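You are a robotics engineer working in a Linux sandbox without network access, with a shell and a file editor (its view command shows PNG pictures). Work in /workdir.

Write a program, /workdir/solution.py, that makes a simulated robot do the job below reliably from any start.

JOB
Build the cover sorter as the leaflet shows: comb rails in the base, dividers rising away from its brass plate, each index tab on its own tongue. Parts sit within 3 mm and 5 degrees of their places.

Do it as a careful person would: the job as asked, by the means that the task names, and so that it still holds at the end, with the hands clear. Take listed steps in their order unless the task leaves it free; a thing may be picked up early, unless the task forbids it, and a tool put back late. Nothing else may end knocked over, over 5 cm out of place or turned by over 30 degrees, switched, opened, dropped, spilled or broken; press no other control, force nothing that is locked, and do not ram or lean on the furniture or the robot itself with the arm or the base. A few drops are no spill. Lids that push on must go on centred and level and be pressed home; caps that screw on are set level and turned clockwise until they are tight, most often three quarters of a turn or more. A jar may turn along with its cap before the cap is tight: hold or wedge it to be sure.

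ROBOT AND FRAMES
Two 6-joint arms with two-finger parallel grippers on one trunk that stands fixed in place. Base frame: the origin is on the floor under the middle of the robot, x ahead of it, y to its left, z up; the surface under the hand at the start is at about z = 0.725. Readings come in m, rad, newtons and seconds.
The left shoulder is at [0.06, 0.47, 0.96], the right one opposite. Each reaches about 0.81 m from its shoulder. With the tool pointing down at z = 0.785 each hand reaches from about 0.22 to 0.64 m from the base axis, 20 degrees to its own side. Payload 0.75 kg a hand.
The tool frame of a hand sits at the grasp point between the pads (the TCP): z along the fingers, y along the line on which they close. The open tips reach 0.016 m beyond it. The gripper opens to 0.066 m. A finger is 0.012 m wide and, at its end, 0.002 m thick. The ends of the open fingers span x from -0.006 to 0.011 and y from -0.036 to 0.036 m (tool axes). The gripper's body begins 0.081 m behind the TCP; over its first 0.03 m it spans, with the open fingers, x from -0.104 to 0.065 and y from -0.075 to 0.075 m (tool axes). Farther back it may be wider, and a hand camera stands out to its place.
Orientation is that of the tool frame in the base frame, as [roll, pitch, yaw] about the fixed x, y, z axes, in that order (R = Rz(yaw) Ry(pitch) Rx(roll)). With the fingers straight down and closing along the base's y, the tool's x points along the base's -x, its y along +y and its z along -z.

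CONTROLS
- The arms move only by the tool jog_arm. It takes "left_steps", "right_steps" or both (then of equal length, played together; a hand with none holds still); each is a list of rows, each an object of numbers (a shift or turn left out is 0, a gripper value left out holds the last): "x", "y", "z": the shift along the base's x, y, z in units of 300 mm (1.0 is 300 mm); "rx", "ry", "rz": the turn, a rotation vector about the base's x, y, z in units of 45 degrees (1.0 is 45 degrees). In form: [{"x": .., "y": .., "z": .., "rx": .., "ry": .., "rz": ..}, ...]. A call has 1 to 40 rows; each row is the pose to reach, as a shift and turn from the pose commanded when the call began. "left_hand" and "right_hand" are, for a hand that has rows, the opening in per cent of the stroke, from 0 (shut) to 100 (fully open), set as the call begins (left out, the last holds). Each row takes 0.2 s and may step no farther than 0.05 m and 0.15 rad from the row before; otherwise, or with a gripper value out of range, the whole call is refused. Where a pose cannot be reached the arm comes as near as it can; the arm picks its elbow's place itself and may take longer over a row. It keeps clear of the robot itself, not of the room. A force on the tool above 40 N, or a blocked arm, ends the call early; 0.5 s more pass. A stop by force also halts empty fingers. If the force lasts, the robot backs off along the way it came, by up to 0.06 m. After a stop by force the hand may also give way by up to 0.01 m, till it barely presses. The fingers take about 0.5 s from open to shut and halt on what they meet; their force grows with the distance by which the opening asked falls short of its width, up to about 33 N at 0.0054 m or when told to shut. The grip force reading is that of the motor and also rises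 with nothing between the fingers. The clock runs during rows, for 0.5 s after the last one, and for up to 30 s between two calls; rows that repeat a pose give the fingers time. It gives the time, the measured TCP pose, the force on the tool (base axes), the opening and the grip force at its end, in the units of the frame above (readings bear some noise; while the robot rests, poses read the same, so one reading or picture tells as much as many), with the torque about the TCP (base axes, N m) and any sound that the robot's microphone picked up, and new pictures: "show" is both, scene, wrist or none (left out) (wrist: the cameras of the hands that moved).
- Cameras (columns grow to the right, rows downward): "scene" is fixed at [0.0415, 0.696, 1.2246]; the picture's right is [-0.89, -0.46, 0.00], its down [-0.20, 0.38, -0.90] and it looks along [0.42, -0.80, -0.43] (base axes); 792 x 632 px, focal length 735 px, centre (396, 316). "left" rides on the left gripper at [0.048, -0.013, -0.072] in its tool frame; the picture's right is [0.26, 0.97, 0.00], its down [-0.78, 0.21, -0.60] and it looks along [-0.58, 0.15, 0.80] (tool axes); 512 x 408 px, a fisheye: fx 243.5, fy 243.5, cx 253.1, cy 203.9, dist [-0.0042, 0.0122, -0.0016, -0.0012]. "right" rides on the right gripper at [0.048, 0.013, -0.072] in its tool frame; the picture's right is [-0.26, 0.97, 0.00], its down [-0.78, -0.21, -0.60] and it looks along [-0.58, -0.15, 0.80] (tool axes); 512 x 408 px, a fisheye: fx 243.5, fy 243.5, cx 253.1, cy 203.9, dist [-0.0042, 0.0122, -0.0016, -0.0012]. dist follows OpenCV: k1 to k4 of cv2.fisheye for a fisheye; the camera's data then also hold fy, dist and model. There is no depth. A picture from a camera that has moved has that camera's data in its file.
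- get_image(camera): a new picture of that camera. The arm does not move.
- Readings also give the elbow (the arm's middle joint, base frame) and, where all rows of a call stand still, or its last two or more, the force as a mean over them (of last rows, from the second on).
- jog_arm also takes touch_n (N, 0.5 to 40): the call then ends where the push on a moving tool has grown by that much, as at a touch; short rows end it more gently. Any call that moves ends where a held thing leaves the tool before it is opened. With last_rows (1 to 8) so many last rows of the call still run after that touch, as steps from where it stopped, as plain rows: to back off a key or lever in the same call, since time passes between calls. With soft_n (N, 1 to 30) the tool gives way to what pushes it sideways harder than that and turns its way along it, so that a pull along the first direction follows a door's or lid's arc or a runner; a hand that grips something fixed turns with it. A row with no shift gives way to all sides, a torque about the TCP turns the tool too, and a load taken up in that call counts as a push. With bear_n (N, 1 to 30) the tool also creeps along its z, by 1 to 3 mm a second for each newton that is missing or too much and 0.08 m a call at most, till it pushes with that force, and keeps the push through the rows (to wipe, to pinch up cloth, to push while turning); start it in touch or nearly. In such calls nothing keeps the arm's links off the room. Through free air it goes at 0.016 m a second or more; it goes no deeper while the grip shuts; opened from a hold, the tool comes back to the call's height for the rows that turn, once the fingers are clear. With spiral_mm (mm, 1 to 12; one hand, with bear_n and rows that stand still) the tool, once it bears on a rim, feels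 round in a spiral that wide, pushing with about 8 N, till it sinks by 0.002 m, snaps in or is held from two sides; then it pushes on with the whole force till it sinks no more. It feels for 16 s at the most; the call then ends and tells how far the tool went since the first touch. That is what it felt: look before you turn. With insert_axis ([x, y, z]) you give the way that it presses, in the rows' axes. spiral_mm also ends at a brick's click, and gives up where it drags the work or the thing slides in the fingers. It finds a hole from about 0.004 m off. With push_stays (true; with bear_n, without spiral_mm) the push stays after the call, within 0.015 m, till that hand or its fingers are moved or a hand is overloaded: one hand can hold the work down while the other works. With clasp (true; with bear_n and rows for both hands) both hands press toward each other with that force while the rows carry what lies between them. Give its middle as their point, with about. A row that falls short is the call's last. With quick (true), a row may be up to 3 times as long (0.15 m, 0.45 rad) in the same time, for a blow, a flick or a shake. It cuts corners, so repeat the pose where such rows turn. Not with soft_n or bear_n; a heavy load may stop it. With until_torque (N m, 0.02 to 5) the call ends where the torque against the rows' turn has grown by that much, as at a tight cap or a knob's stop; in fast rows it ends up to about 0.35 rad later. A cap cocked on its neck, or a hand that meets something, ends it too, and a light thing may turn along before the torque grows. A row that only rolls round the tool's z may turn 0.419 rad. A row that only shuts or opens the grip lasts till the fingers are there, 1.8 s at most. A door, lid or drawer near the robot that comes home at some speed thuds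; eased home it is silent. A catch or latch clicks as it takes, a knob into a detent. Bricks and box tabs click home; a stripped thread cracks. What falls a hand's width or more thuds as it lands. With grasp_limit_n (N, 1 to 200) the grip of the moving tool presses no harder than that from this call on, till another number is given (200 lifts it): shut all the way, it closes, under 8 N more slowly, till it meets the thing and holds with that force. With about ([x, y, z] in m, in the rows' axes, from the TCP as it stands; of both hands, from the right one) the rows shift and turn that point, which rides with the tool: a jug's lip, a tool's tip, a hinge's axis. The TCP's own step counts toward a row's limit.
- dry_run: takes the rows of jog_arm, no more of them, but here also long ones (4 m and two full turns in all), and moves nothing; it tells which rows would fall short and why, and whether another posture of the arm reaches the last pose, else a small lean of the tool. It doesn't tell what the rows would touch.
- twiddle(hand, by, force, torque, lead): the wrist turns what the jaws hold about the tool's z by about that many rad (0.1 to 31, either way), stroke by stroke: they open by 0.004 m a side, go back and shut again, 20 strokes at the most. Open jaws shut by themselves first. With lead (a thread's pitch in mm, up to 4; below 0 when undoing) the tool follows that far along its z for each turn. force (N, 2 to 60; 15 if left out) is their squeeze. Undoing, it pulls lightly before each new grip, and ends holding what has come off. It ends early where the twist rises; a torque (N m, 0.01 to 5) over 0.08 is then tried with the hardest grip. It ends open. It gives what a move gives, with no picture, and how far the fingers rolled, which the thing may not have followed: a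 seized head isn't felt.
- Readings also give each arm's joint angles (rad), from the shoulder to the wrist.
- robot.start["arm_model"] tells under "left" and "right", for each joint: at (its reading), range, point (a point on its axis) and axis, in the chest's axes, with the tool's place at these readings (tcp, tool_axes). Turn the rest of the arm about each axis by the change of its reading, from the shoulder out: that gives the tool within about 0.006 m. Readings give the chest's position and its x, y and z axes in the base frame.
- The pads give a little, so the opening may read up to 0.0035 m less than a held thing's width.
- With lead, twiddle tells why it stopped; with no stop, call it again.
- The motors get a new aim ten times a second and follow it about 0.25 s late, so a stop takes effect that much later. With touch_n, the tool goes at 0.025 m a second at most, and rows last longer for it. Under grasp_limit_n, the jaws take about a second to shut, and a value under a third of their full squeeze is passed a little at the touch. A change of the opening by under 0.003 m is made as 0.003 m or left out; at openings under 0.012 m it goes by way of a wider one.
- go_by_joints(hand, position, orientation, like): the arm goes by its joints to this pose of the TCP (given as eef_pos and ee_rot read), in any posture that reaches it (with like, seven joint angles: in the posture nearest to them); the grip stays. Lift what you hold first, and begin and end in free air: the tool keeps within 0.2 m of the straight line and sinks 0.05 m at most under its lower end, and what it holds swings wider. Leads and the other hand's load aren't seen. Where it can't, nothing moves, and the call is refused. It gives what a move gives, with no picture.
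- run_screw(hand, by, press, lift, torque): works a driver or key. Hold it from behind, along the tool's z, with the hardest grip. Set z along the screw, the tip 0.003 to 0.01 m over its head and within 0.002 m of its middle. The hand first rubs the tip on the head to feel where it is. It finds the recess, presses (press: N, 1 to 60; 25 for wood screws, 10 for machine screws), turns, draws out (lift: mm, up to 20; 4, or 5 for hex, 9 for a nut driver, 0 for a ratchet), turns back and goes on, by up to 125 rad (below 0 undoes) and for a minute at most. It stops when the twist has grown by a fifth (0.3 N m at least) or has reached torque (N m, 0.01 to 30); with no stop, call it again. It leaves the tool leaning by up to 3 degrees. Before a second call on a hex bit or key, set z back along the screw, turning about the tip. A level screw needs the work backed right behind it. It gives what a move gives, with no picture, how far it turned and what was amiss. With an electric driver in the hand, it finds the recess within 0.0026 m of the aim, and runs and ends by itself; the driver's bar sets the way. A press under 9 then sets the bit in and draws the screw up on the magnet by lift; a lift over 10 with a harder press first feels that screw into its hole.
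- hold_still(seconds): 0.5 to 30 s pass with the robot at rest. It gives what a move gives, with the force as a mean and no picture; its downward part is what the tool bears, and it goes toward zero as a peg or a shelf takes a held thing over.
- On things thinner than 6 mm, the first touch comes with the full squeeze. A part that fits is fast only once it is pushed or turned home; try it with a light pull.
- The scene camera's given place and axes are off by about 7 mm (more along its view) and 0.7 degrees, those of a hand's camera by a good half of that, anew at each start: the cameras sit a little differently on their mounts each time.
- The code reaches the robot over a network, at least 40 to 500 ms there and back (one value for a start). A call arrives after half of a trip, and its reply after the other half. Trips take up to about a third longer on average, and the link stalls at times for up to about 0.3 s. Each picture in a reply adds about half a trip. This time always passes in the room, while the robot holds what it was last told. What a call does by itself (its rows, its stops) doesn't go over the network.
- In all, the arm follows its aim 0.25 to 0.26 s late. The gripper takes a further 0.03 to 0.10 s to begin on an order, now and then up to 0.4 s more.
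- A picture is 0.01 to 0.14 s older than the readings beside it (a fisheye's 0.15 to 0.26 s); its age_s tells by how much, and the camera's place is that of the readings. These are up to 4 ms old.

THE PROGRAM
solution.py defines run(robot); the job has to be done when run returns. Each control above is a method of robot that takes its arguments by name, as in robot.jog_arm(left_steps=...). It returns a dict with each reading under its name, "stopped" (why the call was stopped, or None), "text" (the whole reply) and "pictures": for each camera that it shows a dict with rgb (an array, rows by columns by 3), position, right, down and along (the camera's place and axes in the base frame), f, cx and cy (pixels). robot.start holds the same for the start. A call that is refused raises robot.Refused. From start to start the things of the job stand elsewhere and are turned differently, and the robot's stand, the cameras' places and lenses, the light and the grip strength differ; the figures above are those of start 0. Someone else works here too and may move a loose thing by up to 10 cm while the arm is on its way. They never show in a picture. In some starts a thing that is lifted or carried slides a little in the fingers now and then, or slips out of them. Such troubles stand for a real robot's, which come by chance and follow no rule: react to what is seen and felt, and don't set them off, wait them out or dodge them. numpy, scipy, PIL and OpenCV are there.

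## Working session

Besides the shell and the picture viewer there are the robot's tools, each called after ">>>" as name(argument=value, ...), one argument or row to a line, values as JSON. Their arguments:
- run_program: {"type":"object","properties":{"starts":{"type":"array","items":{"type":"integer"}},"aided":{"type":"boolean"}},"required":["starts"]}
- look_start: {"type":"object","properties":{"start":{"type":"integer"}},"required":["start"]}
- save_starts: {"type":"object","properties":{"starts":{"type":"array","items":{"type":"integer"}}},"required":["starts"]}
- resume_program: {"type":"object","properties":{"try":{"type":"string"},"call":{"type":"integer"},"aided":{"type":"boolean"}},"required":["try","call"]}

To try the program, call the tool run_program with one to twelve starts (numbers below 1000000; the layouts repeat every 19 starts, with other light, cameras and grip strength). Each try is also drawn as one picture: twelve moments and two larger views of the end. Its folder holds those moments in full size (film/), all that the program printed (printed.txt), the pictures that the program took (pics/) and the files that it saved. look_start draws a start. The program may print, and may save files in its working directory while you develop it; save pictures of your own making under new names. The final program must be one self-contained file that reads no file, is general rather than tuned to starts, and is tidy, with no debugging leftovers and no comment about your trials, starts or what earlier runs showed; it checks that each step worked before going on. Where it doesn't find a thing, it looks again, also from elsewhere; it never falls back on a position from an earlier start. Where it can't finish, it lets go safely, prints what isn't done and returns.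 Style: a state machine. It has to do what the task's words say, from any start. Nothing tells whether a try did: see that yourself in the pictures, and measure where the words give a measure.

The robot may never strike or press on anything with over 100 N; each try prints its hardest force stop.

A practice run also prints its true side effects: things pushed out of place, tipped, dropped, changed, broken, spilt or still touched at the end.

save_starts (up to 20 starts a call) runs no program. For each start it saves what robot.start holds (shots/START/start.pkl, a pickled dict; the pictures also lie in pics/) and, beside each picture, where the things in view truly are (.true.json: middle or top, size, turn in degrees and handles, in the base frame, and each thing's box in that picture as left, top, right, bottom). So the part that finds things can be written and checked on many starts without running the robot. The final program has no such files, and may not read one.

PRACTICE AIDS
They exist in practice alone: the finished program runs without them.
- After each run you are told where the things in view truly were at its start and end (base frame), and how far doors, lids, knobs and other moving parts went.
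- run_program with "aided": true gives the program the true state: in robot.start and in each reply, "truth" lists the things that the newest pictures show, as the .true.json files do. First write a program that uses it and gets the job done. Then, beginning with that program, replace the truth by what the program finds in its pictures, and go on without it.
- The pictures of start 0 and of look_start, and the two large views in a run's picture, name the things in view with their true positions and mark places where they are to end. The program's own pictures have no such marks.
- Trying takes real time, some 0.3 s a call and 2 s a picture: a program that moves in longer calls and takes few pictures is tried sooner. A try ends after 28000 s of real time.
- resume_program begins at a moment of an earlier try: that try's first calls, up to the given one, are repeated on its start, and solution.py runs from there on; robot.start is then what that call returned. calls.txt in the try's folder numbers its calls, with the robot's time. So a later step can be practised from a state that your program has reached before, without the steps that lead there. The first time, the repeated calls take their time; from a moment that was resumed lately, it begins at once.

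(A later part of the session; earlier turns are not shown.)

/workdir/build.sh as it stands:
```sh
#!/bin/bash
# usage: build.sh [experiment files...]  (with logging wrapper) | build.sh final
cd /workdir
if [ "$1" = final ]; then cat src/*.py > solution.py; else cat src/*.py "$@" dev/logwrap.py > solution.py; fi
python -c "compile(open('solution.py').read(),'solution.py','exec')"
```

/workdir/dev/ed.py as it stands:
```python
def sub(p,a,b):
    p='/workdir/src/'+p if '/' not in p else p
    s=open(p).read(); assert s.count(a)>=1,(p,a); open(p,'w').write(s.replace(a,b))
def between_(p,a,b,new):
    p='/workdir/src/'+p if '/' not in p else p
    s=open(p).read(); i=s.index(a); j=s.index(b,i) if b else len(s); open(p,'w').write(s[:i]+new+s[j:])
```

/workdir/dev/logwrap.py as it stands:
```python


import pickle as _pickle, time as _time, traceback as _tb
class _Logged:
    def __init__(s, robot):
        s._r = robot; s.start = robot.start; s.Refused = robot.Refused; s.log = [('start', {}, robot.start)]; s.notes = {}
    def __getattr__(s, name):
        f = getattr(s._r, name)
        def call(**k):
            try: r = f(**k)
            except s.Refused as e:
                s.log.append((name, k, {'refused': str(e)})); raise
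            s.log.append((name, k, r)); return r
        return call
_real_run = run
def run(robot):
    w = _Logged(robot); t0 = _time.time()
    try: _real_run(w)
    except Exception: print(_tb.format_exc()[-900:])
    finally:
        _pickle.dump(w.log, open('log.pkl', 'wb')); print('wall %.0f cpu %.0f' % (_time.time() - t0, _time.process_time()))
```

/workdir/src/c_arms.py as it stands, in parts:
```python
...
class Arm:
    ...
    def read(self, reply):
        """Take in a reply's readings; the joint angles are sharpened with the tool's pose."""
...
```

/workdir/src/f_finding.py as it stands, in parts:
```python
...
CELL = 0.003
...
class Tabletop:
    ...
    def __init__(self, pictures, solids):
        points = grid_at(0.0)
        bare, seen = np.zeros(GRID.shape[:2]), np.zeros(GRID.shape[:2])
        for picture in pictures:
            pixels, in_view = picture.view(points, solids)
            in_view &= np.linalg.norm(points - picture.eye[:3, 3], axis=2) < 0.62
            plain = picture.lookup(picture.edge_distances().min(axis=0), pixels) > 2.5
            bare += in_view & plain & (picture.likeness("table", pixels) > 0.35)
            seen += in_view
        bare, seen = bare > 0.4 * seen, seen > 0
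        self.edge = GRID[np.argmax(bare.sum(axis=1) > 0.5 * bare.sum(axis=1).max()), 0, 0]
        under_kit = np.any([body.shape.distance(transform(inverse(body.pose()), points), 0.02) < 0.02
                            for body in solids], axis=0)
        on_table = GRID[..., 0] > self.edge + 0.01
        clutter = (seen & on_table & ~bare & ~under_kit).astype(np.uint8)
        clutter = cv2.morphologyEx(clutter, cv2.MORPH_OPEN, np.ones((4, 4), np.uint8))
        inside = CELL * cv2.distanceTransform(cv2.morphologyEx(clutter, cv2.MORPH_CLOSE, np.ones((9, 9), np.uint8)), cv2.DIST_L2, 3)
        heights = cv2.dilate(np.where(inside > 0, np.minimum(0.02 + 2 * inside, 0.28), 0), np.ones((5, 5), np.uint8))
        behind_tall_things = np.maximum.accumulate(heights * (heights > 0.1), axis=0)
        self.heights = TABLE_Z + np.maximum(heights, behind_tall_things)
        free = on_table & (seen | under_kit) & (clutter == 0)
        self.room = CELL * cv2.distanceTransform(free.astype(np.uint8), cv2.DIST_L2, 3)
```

View /workdir/dev/m1.png

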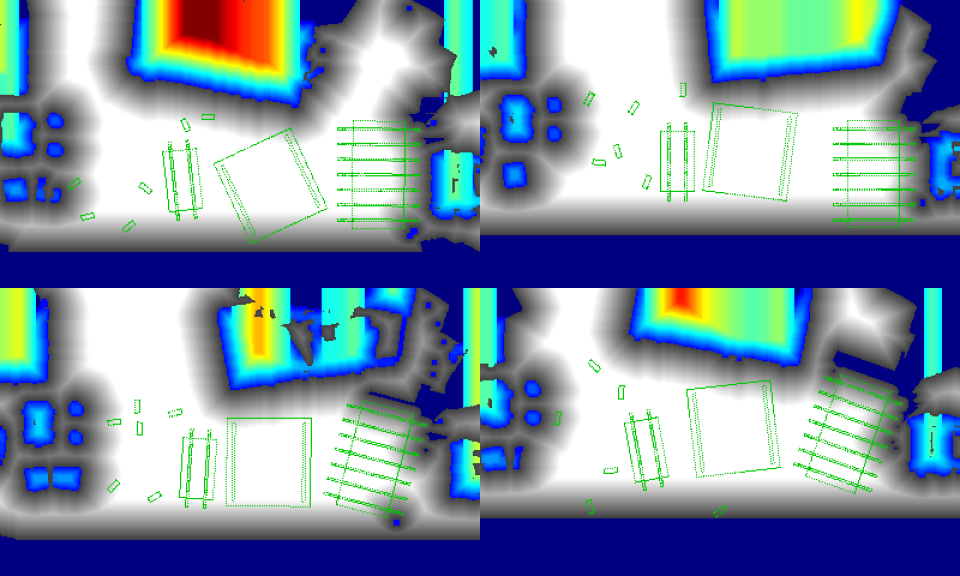

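```bash
cd /workdir && python - <<'E'
exec(open('/workdir/dev/ed.py').read())
sub('f_finding.py',".max()), 0, 0]",".max()), 0, 0] - 2 * CELL")
sub('/workdir/dev/logwrap.py',"except Exception: print(_tb.format_exc()[-900:])","except Exception: open('error.txt','w').write(_tb.format_exc()); print(_tb.format_exc()[-160:])")
E
./build.sh dev/trace.py
```

```text
(no output)
```

>>> run_program(
  starts=[1,4,3,10,11,9],
  aided=true,
)

```text
start 1: the program ran to its end; ended at 604 s after 299 calls; force stops 0; side effects: divider is still touched; divider does not stay where it was left; picture: runs/013_start1/film.png
truly, at the start (base frame, m): sorter base middle [0.375, -0.044, 0.735], turned -65.0 degrees; comb rail middle [0.384, 0.197, 0.759], turned 7.0 degrees; comb rail middle [0.39, 0.153, 0.759], turned 7.0 degrees; plywood divider middle [0.329, -0.314, 0.763], turned -90.0 degrees; plywood divider middle [0.291, -0.314, 0.773], turned -90.0 degrees; red index tab middle [0.366, 0.268, 0.738], turned 54.0 degrees; plywood divider middle [0.405, -0.314, 0.779], turned -90.0 degrees; orange index tab middle [0.375, 0.444, 0.738], turned 128.0 degrees; plywood divider middle [0.481, -0.314, 0.784], turned -90.0 degrees; yellow index tab middle [0.524, 0.169, 0.738], turned 28.0 degrees; plywood divider middle [0.367, -0.314, 0.79], turned -90.0 degrees; green index tab middle [0.545, 0.113, 0.738], turned -93.0 degrees; plywood divider middle [0.519, -0.314, 0.795], turned -90.0 degrees; blue index tab middle [0.271, 0.308, 0.738], turned 131.0 degrees; plywood divider middle [0.443, -0.314, 0.801], turned -90.0 degrees; purple index tab middle [0.294, 0.411, 0.738], turned -77.0 degrees
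truly, at the end (base frame, m): sorter base middle [0.375, -0.045, 0.735], turned -65.0 degrees; comb rail middle [0.413, -0.124, 0.761], turned -155.0 degrees; comb rail middle [0.337, 0.035, 0.761], turned 25.0 degrees; plywood divider middle [0.329, -0.314, 0.763], turned -90.0 degrees; plywood divider middle [0.291, -0.314, 0.773], turned -90.0 degrees; red index tab middle [0.366, 0.268, 0.738], turned 54.0 degrees; plywood divider middle [0.405, -0.314, 0.779], turned -90.0 degrees; orange index tab middle [0.375, 0.444, 0.738], turned 128.0 degrees; plywood divider middle [0.373, -0.042, 0.807], turned -65.0 degrees; yellow index tab middle [0.524, 0.169, 0.738], turned 28.0 degrees; plywood divider middle [0.4, -0.033, 0.8], turned -65.0 degrees; green index tab middle [0.545, 0.113, 0.738], turned -93.0 degrees; plywood divider middle [0.425, -0.021, 0.805], turned -65.0 degrees; blue index tab middle [0.271, 0.308, 0.738], turned 131.0 degrees; plywood divider middle [0.451, -0.009, 0.811], turned -65.0 degrees; purple index tab middle [0.294, 0.411, 0.738], turned -77.0 degrees
['270 561 CARRY -> SEAT tool off [-0.7 0.1 -0.1] [-6.5 13.1 0.7] w 4.1']
e "solution.py", line 1854, in seat_plainly
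    raise Trouble(f"the {self.part.body.name} does not go home")
<run_path>.Trouble: the divider 4 does not go home

wall 716 cpu 48

start 4: the program ran to its end; ended at 1416 s after 715 calls; force stops 0; side effects: none; picture: runs/013_start4/film.png
truly, at the start (base frame, m): sorter base middle [0.464, -0.046, 0.735], turned -97.0 degrees; comb rail middle [0.44, 0.157, 0.759], turned 0.0 degrees; comb rail middle [0.44, 0.113, 0.759], turned 0.0 degrees; plywood divider middle [0.331, -0.356, 0.763], turned -90.0 degrees; plywood divider middle [0.293, -0.356, 0.773], turned -90.0 degrees; red index tab middle [0.597, 0.355, 0.738], turned 153.0 degrees; plywood divider middle [0.407, -0.356, 0.779], turned -90.0 degrees; orange index tab middle [0.466, 0.284, 0.738], turned 17.0 degrees; plywood divider middle [0.483, -0.356, 0.784], turned -90.0 degrees; yellow index tab middle [0.575, 0.244, 0.738], turned -35.0 degrees; plywood divider middle [0.369, -0.356, 0.79], turned -90.0 degrees; green index tab middle [0.39, 0.211, 0.738], turned 161.0 degrees; plywood divider middle [0.521, -0.356, 0.795], turned -90.0 degrees; blue index tab middle [0.619, 0.121, 0.738], turned 177.0 degrees; plywood divider middle [0.445, -0.356, 0.801], turned -90.0 degrees; purple index tab middle [0.439, 0.33, 0.738], turned -97.0 degrees
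truly, at the end (base frame, m): sorter base middle [0.422, -0.081, 0.735], turned -97.0 degrees; comb rail middle [0.412, -0.169, 0.761], turned -7.0 degrees; comb rail middle [0.433, 0.006, 0.761], turned -7.0 degrees; plywood divider middle [0.339, -0.071, 0.773], turned -97.0 degrees; plywood divider middle [0.367, -0.075, 0.783], turned -97.0 degrees; red index tab middle [0.376, -0.005, 0.825], turned -97.0 degrees; plywood divider middle [0.395, -0.078, 0.789], turned -97.0 degrees; orange index tab middle [0.4, -0.037, 0.836], turned 83.0 degrees; plywood divider middle [0.423, -0.081, 0.794], turned -97.0 degrees; yellow index tab middle [0.424, -0.067, 0.847], turned -96.0 degrees; plywood divider middle [0.45, -0.085, 0.8], turned -97.0 degrees; green index tab middle [0.449, -0.099, 0.858], turned -97.0 degrees; plywood divider middle [0.478, -0.088, 0.805], turned -97.0 degrees; blue index tab middle [0.473, -0.129, 0.869], turned 83.0 degrees; plywood divider middle [0.506, -0.091, 0.811], turned -97.0 degrees; purple index tab middle [0.497, -0.16, 0.88], turned -97.0 degrees
['715 1415 CHOOSE -> DONE ']
wall 1706 cpu 100

start 3: the program ran to its end; ended at 677 s after 356 calls; force stops 0; side effects: divider is still touched; picture: runs/013_start3/film.png
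truly, at the start (base frame, m): sorter base middle [0.476, 0.064, 0.735], turned 85.0 degrees; comb rail middle [0.479, 0.298, 0.759], turned 18.0 degrees; comb rail middle [0.492, 0.256, 0.759], turned 18.0 degrees; plywood divider middle [0.366, -0.184, 0.763], turned -88.0 degrees; plywood divider middle [0.328, -0.185, 0.773], turned -88.0 degrees; red index tab middle [0.33, 0.217, 0.738], turned 78.0 degrees; plywood divider middle [0.442, -0.182, 0.779], turned -88.0 degrees; orange index tab middle [0.58, 0.496, 0.738], turned 120.0 degrees; plywood divider middle [0.518, -0.179, 0.784], turned -88.0 degrees; yellow index tab middle [0.387, 0.507, 0.738], turned -139.0 degrees; plywood divider middle [0.404, -0.183, 0.79], turned -88.0 degrees; green index tab middle [0.623, 0.284, 0.738], turned 45.0 degrees; plywood divider middle [0.556, -0.178, 0.795], turned -88.0 degrees; blue index tab middle [0.393, 0.434, 0.738], turned 40.0 degrees; plywood divider middle [0.48, -0.181, 0.801], turned -88.0 degrees; purple index tab middle [0.333, 0.286, 0.738], turned 94.0 degrees
truly, at the end (base frame, m): sorter base middle [0.403, 0.053, 0.735], turned 91.0 degrees; comb rail middle [0.403, -0.035, 0.763], turned 1.0 degrees; comb rail middle [0.401, 0.141, 0.763], turned 1.0 degrees; plywood divider middle [0.366, -0.184, 0.763], turned -88.0 degrees; plywood divider middle [0.328, -0.185, 0.773], turned -88.0 degrees; plywood divider middle [0.442, -0.182, 0.779], turned -88.0 degrees; plywood divider middle [0.518, -0.179, 0.784], turned -88.0 degrees; yellow index tab middle [0.387, 0.507, 0.738], turned -139.0 degrees; plywood divider middle [0.404, -0.183, 0.79], turned -88.0 degrees; green index tab middle [0.623, 0.284, 0.738], turned 45.0 degrees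; plywood divider middle [0.344, 0.053, 0.806], turned 91.0 degrees; blue index tab middle [0.393, 0.434, 0.738], turned 40.0 degrees; plywood divider middle [0.315, 0.052, 0.811], turned 91.0 degrees; purple index tab middle [0.333, 0.286, 0.738], turned 94.0 degrees; small slotted holder middle [0.484, 0.278, 0.736], turned 17.0 degrees; large slotted holder middle [0.442, -0.182, 0.737], turned -88.0 degrees
['225 484 CARRY -> SEAT tool off [-1.8 0.7 24.9] [-13.6 -1.3 1.0] w 4.2']
 File "solution.py", line 1849, in seat_plainly
    raise Trouble(f"the {self.part.body.name} does not go in")
<run_path>.Trouble: the divider 6 does not go in

wall 827 cpu 58

start 10: the program ran to its end; ended at 484 s after 316 calls; force stops 0; side effects: divider is still touched; picture: runs/013_start10/film.png
truly, at the start (base frame, m): sorter base middle [0.422, -0.071, 0.735], turned -3.0 degrees; comb rail middle [0.401, 0.133, 0.759], turned 8.0 degrees; comb rail middle [0.407, 0.089, 0.759], turned 8.0 degrees; plywood divider middle [0.33, -0.326, 0.763], turned -91.0 degrees; plywood divider middle [0.292, -0.325, 0.773], turned -91.0 degrees; red index tab middle [0.635, 0.171, 0.738], turned -128.0 degrees; plywood divider middle [0.406, -0.327, 0.779], turned -91.0 degrees; orange index tab middle [0.277, 0.183, 0.738], turned 73.0 degrees; plywood divider middle [0.482, -0.329, 0.784], turned -91.0 degrees; yellow index tab middle [0.461, 0.308, 0.738], turned -87.0 degrees; plywood divider middle [0.368, -0.327, 0.79], turned -91.0 degrees; green index tab middle [0.581, 0.159, 0.738], turned -168.0 degrees; plywood divider middle [0.52, -0.33, 0.795], turned -91.0 degrees; blue index tab middle [0.436, 0.197, 0.738], turned 73.0 degrees; plywood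 divider middle [0.444, -0.328, 0.801], turned -91.0 degrees; purple index tab middle [0.495, 0.246, 0.738], turned -49.0 degrees
truly, at the end (base frame, m): sorter base middle [0.394, -0.061, 0.735], turned 8.0 degrees; comb rail middle [0.487, -0.048, 0.761], turned 98.0 degrees; comb rail middle [0.307, -0.073, 0.761], turned -82.0 degrees; plywood divider middle [0.33, -0.326, 0.763], turned -91.0 degrees; plywood divider middle [0.292, -0.325, 0.773], turned -91.0 degrees; red index tab middle [0.635, 0.171, 0.738], turned -128.0 degrees; plywood divider middle [0.406, -0.327, 0.779], turned -91.0 degrees; orange index tab middle [0.277, 0.183, 0.738], turned 73.0 degrees; plywood divider middle [0.482, -0.329, 0.784], turned -91.0 degrees; yellow index tab middle [0.461, 0.308, 0.738], turned -87.0 degrees; plywood divider middle [0.368, -0.327, 0.79], turned -91.0 degrees; green index tab middle [0.581, 0.159, 0.738], turned -168.0 degrees; plywood divider middle [0.52, -0.33, 0.795], turned -91.0 degrees; blue index tab middle [0.436, 0.197, 0.738], turned 73.0 degrees; plywood divider middle [0.41, 0.028, 0.823], turned 7.0 degrees; purple index tab middle [0.495, 0.246, 0.738], turned -49.0 degrees
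['227 372 CARRY -> SEAT tool off [-0.2 -0.0 -0.7] [-4.8 6.5 -1.0] w 4.2']
e "solution.py", line 1854, in seat_plainly
    raise Trouble(f"the {self.part.body.name} does not go home")
<run_path>.Trouble: the divider 7 does not go home

wall 621 cpu 51

start 11: the program ran to its end; ended at 1041 s after 585 calls; force stops 0; side effects: none; picture: runs/013_start11/film.png
truly, at the start (base frame, m): sorter base middle [0.505, -0.04, 0.735], turned 170.0 degrees; comb rail middle [0.433, 0.185, 0.759], turned -18.0 degrees; comb rail middle [0.42, 0.143, 0.759], turned -18.0 degrees; plywood divider middle [0.383, -0.29, 0.763], turned -95.0 degrees; plywood divider middle [0.345, -0.286, 0.773], turned -95.0 degrees; red index tab middle [0.492, 0.341, 0.738], turned 66.0 degrees; plywood divider middle [0.459, -0.296, 0.779], turned -95.0 degrees; orange index tab middle [0.579, 0.17, 0.738], turned 170.0 degrees; plywood divider middle [0.535, -0.302, 0.784], turned -95.0 degrees; yellow index tab middle [0.54, 0.269, 0.738], turned -79.0 degrees; plywood divider middle [0.421, -0.293, 0.79], turned -95.0 degrees; green index tab middle [0.451, 0.405, 0.738], turned -104.0 degrees; plywood divider middle [0.573, -0.305, 0.795], turned -95.0 degrees; blue index tab middle [0.346, 0.319, 0.738], turned 11.0 degrees; plywood divider middle [0.497, -0.299, 0.801], turned -95.0 degrees; purple index tab middle [0.379, 0.279, 0.738], turned 37.0 degrees
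truly, at the end (base frame, m): sorter base middle [0.4, -0.029, 0.735], turned -179.0 degrees; comb rail middle [0.312, -0.032, 0.761], turned 91.0 degrees; comb rail middle [0.488, -0.027, 0.761], turned 91.0 degrees; plywood divider middle [0.398, 0.055, 0.773], turned -179.0 degrees; plywood divider middle [0.399, 0.027, 0.783], turned -179.0 degrees; red index tab middle [0.468, 0.028, 0.825], turned -178.0 degrees; plywood divider middle [0.4, -0.001, 0.789], turned -179.0 degrees; orange index tab middle [0.442, 0.0, 0.836], turned -179.0 degrees; plywood divider middle [0.401, -0.029, 0.794], turned -179.0 degrees; yellow index tab middle [0.415, -0.029, 0.847], turned -178.0 degrees; plywood divider middle [0.401, -0.057, 0.8], turned -179.0 degrees; green index tab middle [0.387, -0.058, 0.858], turned 1.0 degrees; plywood divider middle [0.402, -0.085, 0.805], turned -179.0 degrees; blue index tab middle [0.36, -0.086, 0.869], turned -179.0 degrees; plywood divider middle [0.403, -0.113, 0.811], turned -179.0 degrees; purple index tab middle [0.333, -0.115, 0.88], turned -178.0 degrees
['585 1041 CHOOSE -> DONE ']
wall 1236 cpu 81

start 9: the program ran to its end; ended at 398 s after 181 calls; force stops 0; side effects: divider is still touched; picture: runs/013_start9/film.png
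truly, at the start (base frame, m): sorter base middle [0.483, 0.033, 0.735], turned -103.0 degrees; comb rail middle [0.41, 0.286, 0.759], turned -5.0 degrees; comb rail middle [0.406, 0.242, 0.759], turned -5.0 degrees; plywood divider middle [0.321, -0.232, 0.763], turned -87.0 degrees; plywood divider middle [0.283, -0.233, 0.773], turned -87.0 degrees; red index tab middle [0.472, 0.452, 0.738], turned -164.0 degrees; plywood divider middle [0.397, -0.228, 0.779], turned -87.0 degrees; orange index tab middle [0.517, 0.372, 0.738], turned 148.0 degrees; plywood divider middle [0.473, -0.225, 0.784], turned -87.0 degrees; yellow index tab middle [0.308, 0.066, 0.738], turned -124.0 degrees; plywood divider middle [0.359, -0.23, 0.79], turned -87.0 degrees; green index tab middle [0.724, 0.429, 0.738], turned 29.0 degrees; plywood divider middle [0.511, -0.223, 0.795], turned -87.0 degrees; blue index tab middle [0.566, 0.222, 0.738], turned 35.0 degrees; plywood divider middle [0.435, -0.226, 0.801], turned -87.0 degrees; purple index tab middle [0.539, 0.291, 0.738], turned -91.0 degrees
truly, at the end (base frame, m): sorter base middle [0.383, 0.081, 0.735], turned -96.0 degrees; comb rail middle [0.393, 0.168, 0.761], turned 174.0 degrees; comb rail middle [0.373, -0.007, 0.761], turned 174.0 degrees; plywood divider middle [0.321, -0.232, 0.763], turned -87.0 degrees; plywood divider middle [0.283, -0.233, 0.773], turned -87.0 degrees; red index tab middle [0.472, 0.452, 0.738], turned -164.0 degrees; plywood divider middle [0.397, -0.228, 0.779], turned -87.0 degrees; orange index tab middle [0.517, 0.372, 0.738], turned 148.0 degrees; plywood divider middle [0.473, -0.225, 0.784], turned -87.0 degrees; yellow index tab middle [0.421, 0.375, 0.738], turned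 -180.0 degrees; plywood divider middle [0.359, -0.23, 0.79], turned -87.0 degrees; green index tab middle [0.724, 0.429, 0.738], turned 29.0 degrees; plywood divider middle [0.511, -0.223, 0.795], turned -87.0 degrees; blue index tab middle [0.566, 0.222, 0.738], turned 35.0 degrees; plywood divider middle [0.466, 0.071, 0.812], turned -97.0 degrees; purple index tab middle [0.539, 0.291, 0.738], turned -91.0 degrees
['159 365 CARRY -> SEAT tool off [2.8 -0.7 -5.9] [-11.3 30.9 -1.4] w 4.1']
e "solution.py", line 1854, in seat_plainly
    raise Trouble(f"the {self.part.body.name} does not go home")
<run_path>.Trouble: the divider 7 does not go home

wall 441 cpu 43
```

View /workdir/runs/013_start4/film.png

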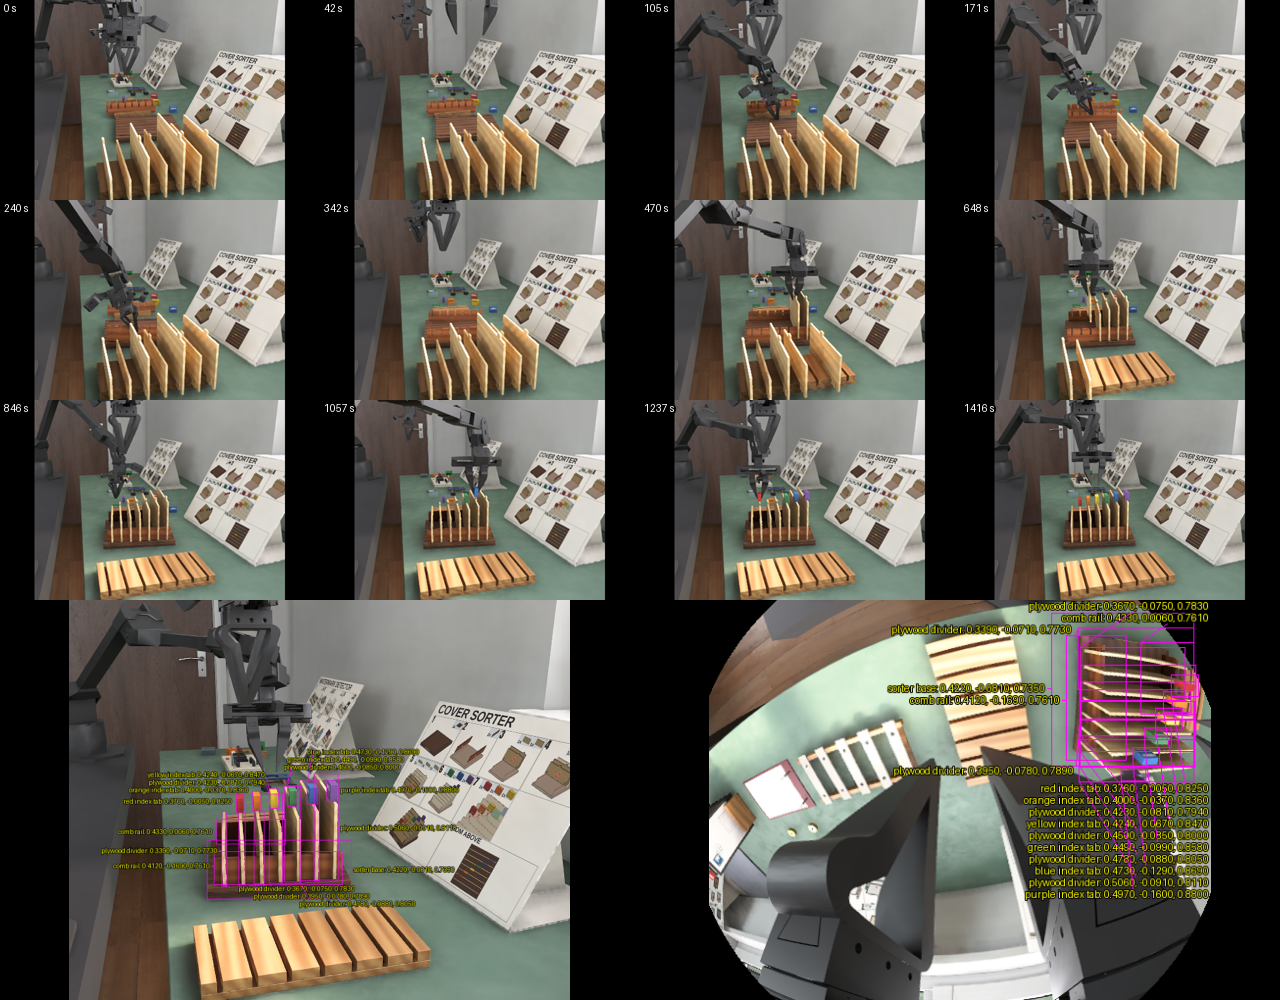

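```bash
cd /workdir; tail -32 runs/013_start1/trace.txt | grep -v "  fit" | cut -c1-130; echo; tail -42 runs/013_start9/trace.txt | cut -c1-150
```

```text
271 564    bring  [0.0 -0.0 48.0] got [-1.3 -0.4 46.0 46.9] rot [-5.5 5.2 4.7]
272 565    bring  [0.0 -0.0 48.0] got [0.2 -1.9 46.1 45.9] rot [-6.3 -0.9 -3.1]
273 566    bring  [0.0 -0.0 48.0] got [-0.5 0.3 48.1 47.9] rot [2.8 -1.2 -1.5]
274 567    look ->  [-1.3 1.0 48.6 48.7] yaw -1.4 sd [0.6 0.2 0.5 1.9 4.2 1.3]
275 569    bring  [0.0 0.0 43.0] got [-1.1 0.9 43.1 43.6] rot [4.3 3.2 1.6]
276 570    bring  [0.0 0.0 43.0] got [0.6 -1.2 41.7 41.0] rot [-3.7 -4.1 1.5]
277 572    bring  [0.0 0.0 43.0] got [-1.0 1.8 45.9 46.3] rot [3.3 2.1 -0.1]
278 573    bring  [0.0 0.0 43.0] got [-0.4 0.4 42.0 42.2] rot [0.0 1.2 1.2]
279 574    bring  [0.0 0.0 43.0] got [1.4 -0.3 42.4 41.8] rot [-1.8 -3.6 1.1]
280 576    bring  [0.0 0.0 43.0] got [-0.8 0.8 45.8 46.3] rot [1.5 3.3 0.0]
281 577    steady [0.0 0.0 41.8] got [0.1 0.6 41.5 41.5] rot [2.5 0.2 0.5]
282 579    steady [0.0 0.0 37.8] got [1.3 -2.5 34.5 33.3] rot [-8.4 -6.8 0.4]
283 580    steady [0.0 0.0 33.8] got [-0.5 -2.3 33.7 33.8] rot [-6.0 0.6 -6.1]
284 582    steady [0.0 0.0 33.0] got [-0.5 1.2 32.4 33.0] rot [2.5 3.5 0.2]
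285 583    steady [0.0 0.0 28.4] got [0.9 1.0 27.3 27.1] rot [4.7 -1.4 0.0]
286 585    steady [0.0 0.0 24.4] got [0.8 -1.4 22.9 22.2] rot [-4.8 -3.9 0.1]
287 586    steady [0.0 0.0 24.0] got [-1.4 0.2 22.4 23.1] rot [0.7 3.5 -0.1]
288 587    look ->  [-1.6 0.9 22.8 23.5] yaw 0.6 sd [0.5 0.2 0.4 1.7 4.0 1.5]
289 589    bring  [0.0 -0.0 23.0] got [-1.0 1.2 23.2 23.2] rot [2.1 0.1 1.5]
290 590    bring  [0.0 -0.0 23.0] got [0.4 -1.2 22.0 21.6] rot [-2.5 -2.2 -3.1]
291 591    bring  [0.0 -0.0 23.0] got [-0.9 -0.2 21.6 22.0] rot [1.1 2.3 -2.9]
292 593    bring  [0.0 -0.0 23.0] got [-0.7 -0.4 23.3 23.7] rot [0.2 1.9 -3.6]
293 594    bring  [0.0 -0.0 23.0] got [0.3 0.3 24.2 24.0] rot [2.3 -1.3 -3.2]
294 596    steady [0.0 -0.0 20.2] got [0.4 -1.2 17.8 18.0] rot [-1.4 0.8 -0.5]
295 597    steady [0.0 -0.0 16.2] got [0.4 -0.9 17.6 17.4] rot [-3.3 -0.8 -0.4]
296 599    steady [0.0 -0.0 13.0] got [-1.8 0.0 13.9 14.0] rot [2.4 1.0 1.4]
297 601    steady [0.0 -0.0 9.9] got [-4.0 0.5 10.4 11.6] rot [6.5 7.1 4.2]
298 603    steady [0.0 -0.0 5.9] got [-4.5 0.2 9.6 11.0] rot [6.2 8.0 4.6]
299 604    look ->  [-4.8 0.1 12.2 12.1] yaw 4.1 sd [0.6 0.1 0.4 1.7 5.1 1.6]

139 317    steady [1.0 -0.0 -2.0] got [1.0 0.2 0.3 -0.2] rot [2.5 -2.5 -0.1]
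140 318    steady [1.0 -0.0 -2.0] got [1.3 -0.3 0.4 -0.2] rot [2.1 -3.0 -4.3]
141 319       fit base:96/164 railR:98/161 drack:57/14 rail:85/110 rail:92/70 d1:63/11 d2:94/12 d5:50/10
141 319    look ->  [0.5 -1.2 0.7 0.1] yaw -2.9 sd [0.3 0.1 0.5 1.6 6.5 1.4]
141 319 SEAT -> RELEASE 
145 326       fit base:98/142 railR:96/107 drack:100/32 rail:91/218 rail:93/139 d1:66/27 d3:94/19 d4:100/10 d5:73/23 d7:94/17 yellow:100/12
145 326 RELEASE -> CHOOSE rest [0.3 -0.3 -0.2] [16.6 0.0 0.1]
145 326 CHOOSE -> APPROACH divider 7 right grip 149 cost 0.2 home True goal [465.4 68.6 745.1] -96
149 343       fit base:52/67 drack:90/25 rail:64/18 d1:98/63 d2:92/91 d3:95/106 d4:93/97 d5:84/108 d6:91/115 d7:90/185
151 347       fit base:59/59 drack:92/21 rail:63/14 d1:100/26 d2:92/85 d3:93/124 d4:93/105 d5:86/118 d6:94/110 d7:89/211
154 352 APPROACH -> GRASP tool off [-0.9 -0.2 0.7] [1.5 0.3 -1.6] w 19.2
155 354 GRASP -> LIFT tool off [-0.8 -0.0 1.2] [0.2 -2.9 -0.1] w 4.1
157 357       fit base:63/98 drack:100/14 rail:76/43 d1:100/51 d2:96/75 d3:96/68 d4:95/108 d5:97/108 d6:95/116 d7:44/108
157 357       fit d7:94/106
157 357 LIFT -> CARRY tool off [2.4 -0.8 -4.9] [-12.3 30.8 -2.4] w 4.1
159 365       fit base:99/75 railR:95/87 rail:85/134 d3:94/17 d7:95/107 yellow:82/17 blue:92/25 purple:85/20
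159 365 CARRY -> SEAT tool off [2.8 -0.7 -5.9] [-11.3 30.9 -1.4] w 4.1
160 367    bring  [0.0 -0.0 48.0] got [-0.1 -0.0 45.9 46.0] rot [0.8 -0.6 0.8]
161 368    bring  [0.0 -0.0 48.0] got [-0.6 1.1 45.4 45.7] rot [0.8 -2.0 -3.8]
162 370    bring  [0.0 -0.0 48.0] got [-0.0 0.8 47.4 47.5] rot [0.6 -0.8 -2.6]
163 371       fit base:96/78 railR:98/81 rail:89/136 d3:96/18 d7:97/108 yellow:84/13 blue:84/26 purple:84/19
163 371    look ->  [0.3 0.9 47.4 47.5] yaw -2.7 sd [2.2 0.3 1.0 2.1 18.8 2.9]
164 373    bring  [-0.0 0.0 43.0] got [-0.1 2.3 40.7 40.6] rot [1.5 0.6 -6.1]
165 374    bring  [-0.0 0.0 43.0] got [2.0 1.4 46.6 45.9] rot [2.1 4.4 1.2]
166 375    bring  [-0.0 0.0 43.0] got [1.8 1.3 44.4 43.7] rot [2.2 3.5 -0.6]
167 376    bring  [-0.0 0.0 43.0] got [1.2 0.7 43.5 43.2] rot [1.4 1.7 -0.3]
168 378    bring  [-0.0 0.0 43.0] got [0.5 -0.0 42.6 42.6] rot [1.6 -0.2 2.3]
169 379    bring  [-0.0 0.0 43.0] got [0.5 0.6 42.0 41.9] rot [0.6 0.5 -1.9]
170 380    steady [-0.0 0.0 38.0] got [-0.6 -0.3 37.7 38.0] rot [0.7 -1.7 -0.1]
171 382    steady [-0.0 0.0 34.0] got [-2.4 -1.6 27.6 29.7] rot [-6.2 -12.0 0.7]
172 384    steady [-0.0 0.0 33.0] got [0.3 0.8 29.2 29.2] rot [-1.0 0.4 -0.1]
173 385    steady [-0.0 0.0 25.2] got [0.5 1.2 27.6 27.1] rot [-1.4 2.6 -5.0]
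174 387    steady [-0.0 0.0 24.0] got [0.5 -0.1 25.1 24.8] rot [2.2 2.1 2.0]
175 388       fit base:96/89 railR:96/103 rail:85/142 d3:100/16 d7:97/108 blue:88/27 purple:90/11
175 388    look ->  [0.2 -0.1 23.8 23.9] yaw 1.2 sd [2.1 0.2 1.0 2.0 18.1 2.9]
176 390    steady [-0.0 0.0 19.8] got [-0.8 -0.9 16.1 17.0] rot [0.2 -4.9 2.1]
177 391    steady [-0.0 0.0 15.8] got [-0.4 -0.9 14.6 15.0] rot [-1.3 -2.1 0.3]
178 393    steady [-0.0 0.0 13.0] got [-1.0 -0.8 9.6 10.2] rot [-4.3 -3.5 -1.0]
179 394    steady [-0.0 0.0 5.6] got [0.5 -0.2 6.9 6.8] rot [-0.7 0.5 2.6]
180 396    steady [-0.0 0.0 1.6] got [3.3 0.1 6.4 4.2] rot [0.6 12.7 0.7]
181 397       fit base:98/93 railR:96/109 rail:88/144 d3:100/15 d7:98/100 blue:85/27
181 397    look ->  [3.4 -0.3 4.9 4.0] yaw 0.8 sd [2.1 0.2 0.9 1.9 17.9 2.8]
```

```bash
cd /workdir && ls && wc -l src/*.py && cat build.sh
```

```text
build.sh
dev
pics
runs
shots
solution.py
src
start0
   228 src/a_geometry.py
   138 src/b_pictures.py
   168 src/c_arms.py
   327 src/d_world.py
   101 src/e_motion.py
   136 src/f_finding.py
   237 src/g_planning.py
   137 src/h_kit.py
   140 src/i_station.py
   141 src/j_scout.py
   106 src/k_seating.py
   164 src/l_builder.py
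  2023 total
#!/bin/bash
# usage: build.sh [experiment files...]  (with logging wrapper) | build.sh final
cd /workdir
if [ "$1" = final ]; then cat src/*.py > solution.py; else cat src/*.py "$@" dev/logwrap.py > solution.py; fi
python -c "compile(open('solution.py').read(),'solution.py','exec')"
```

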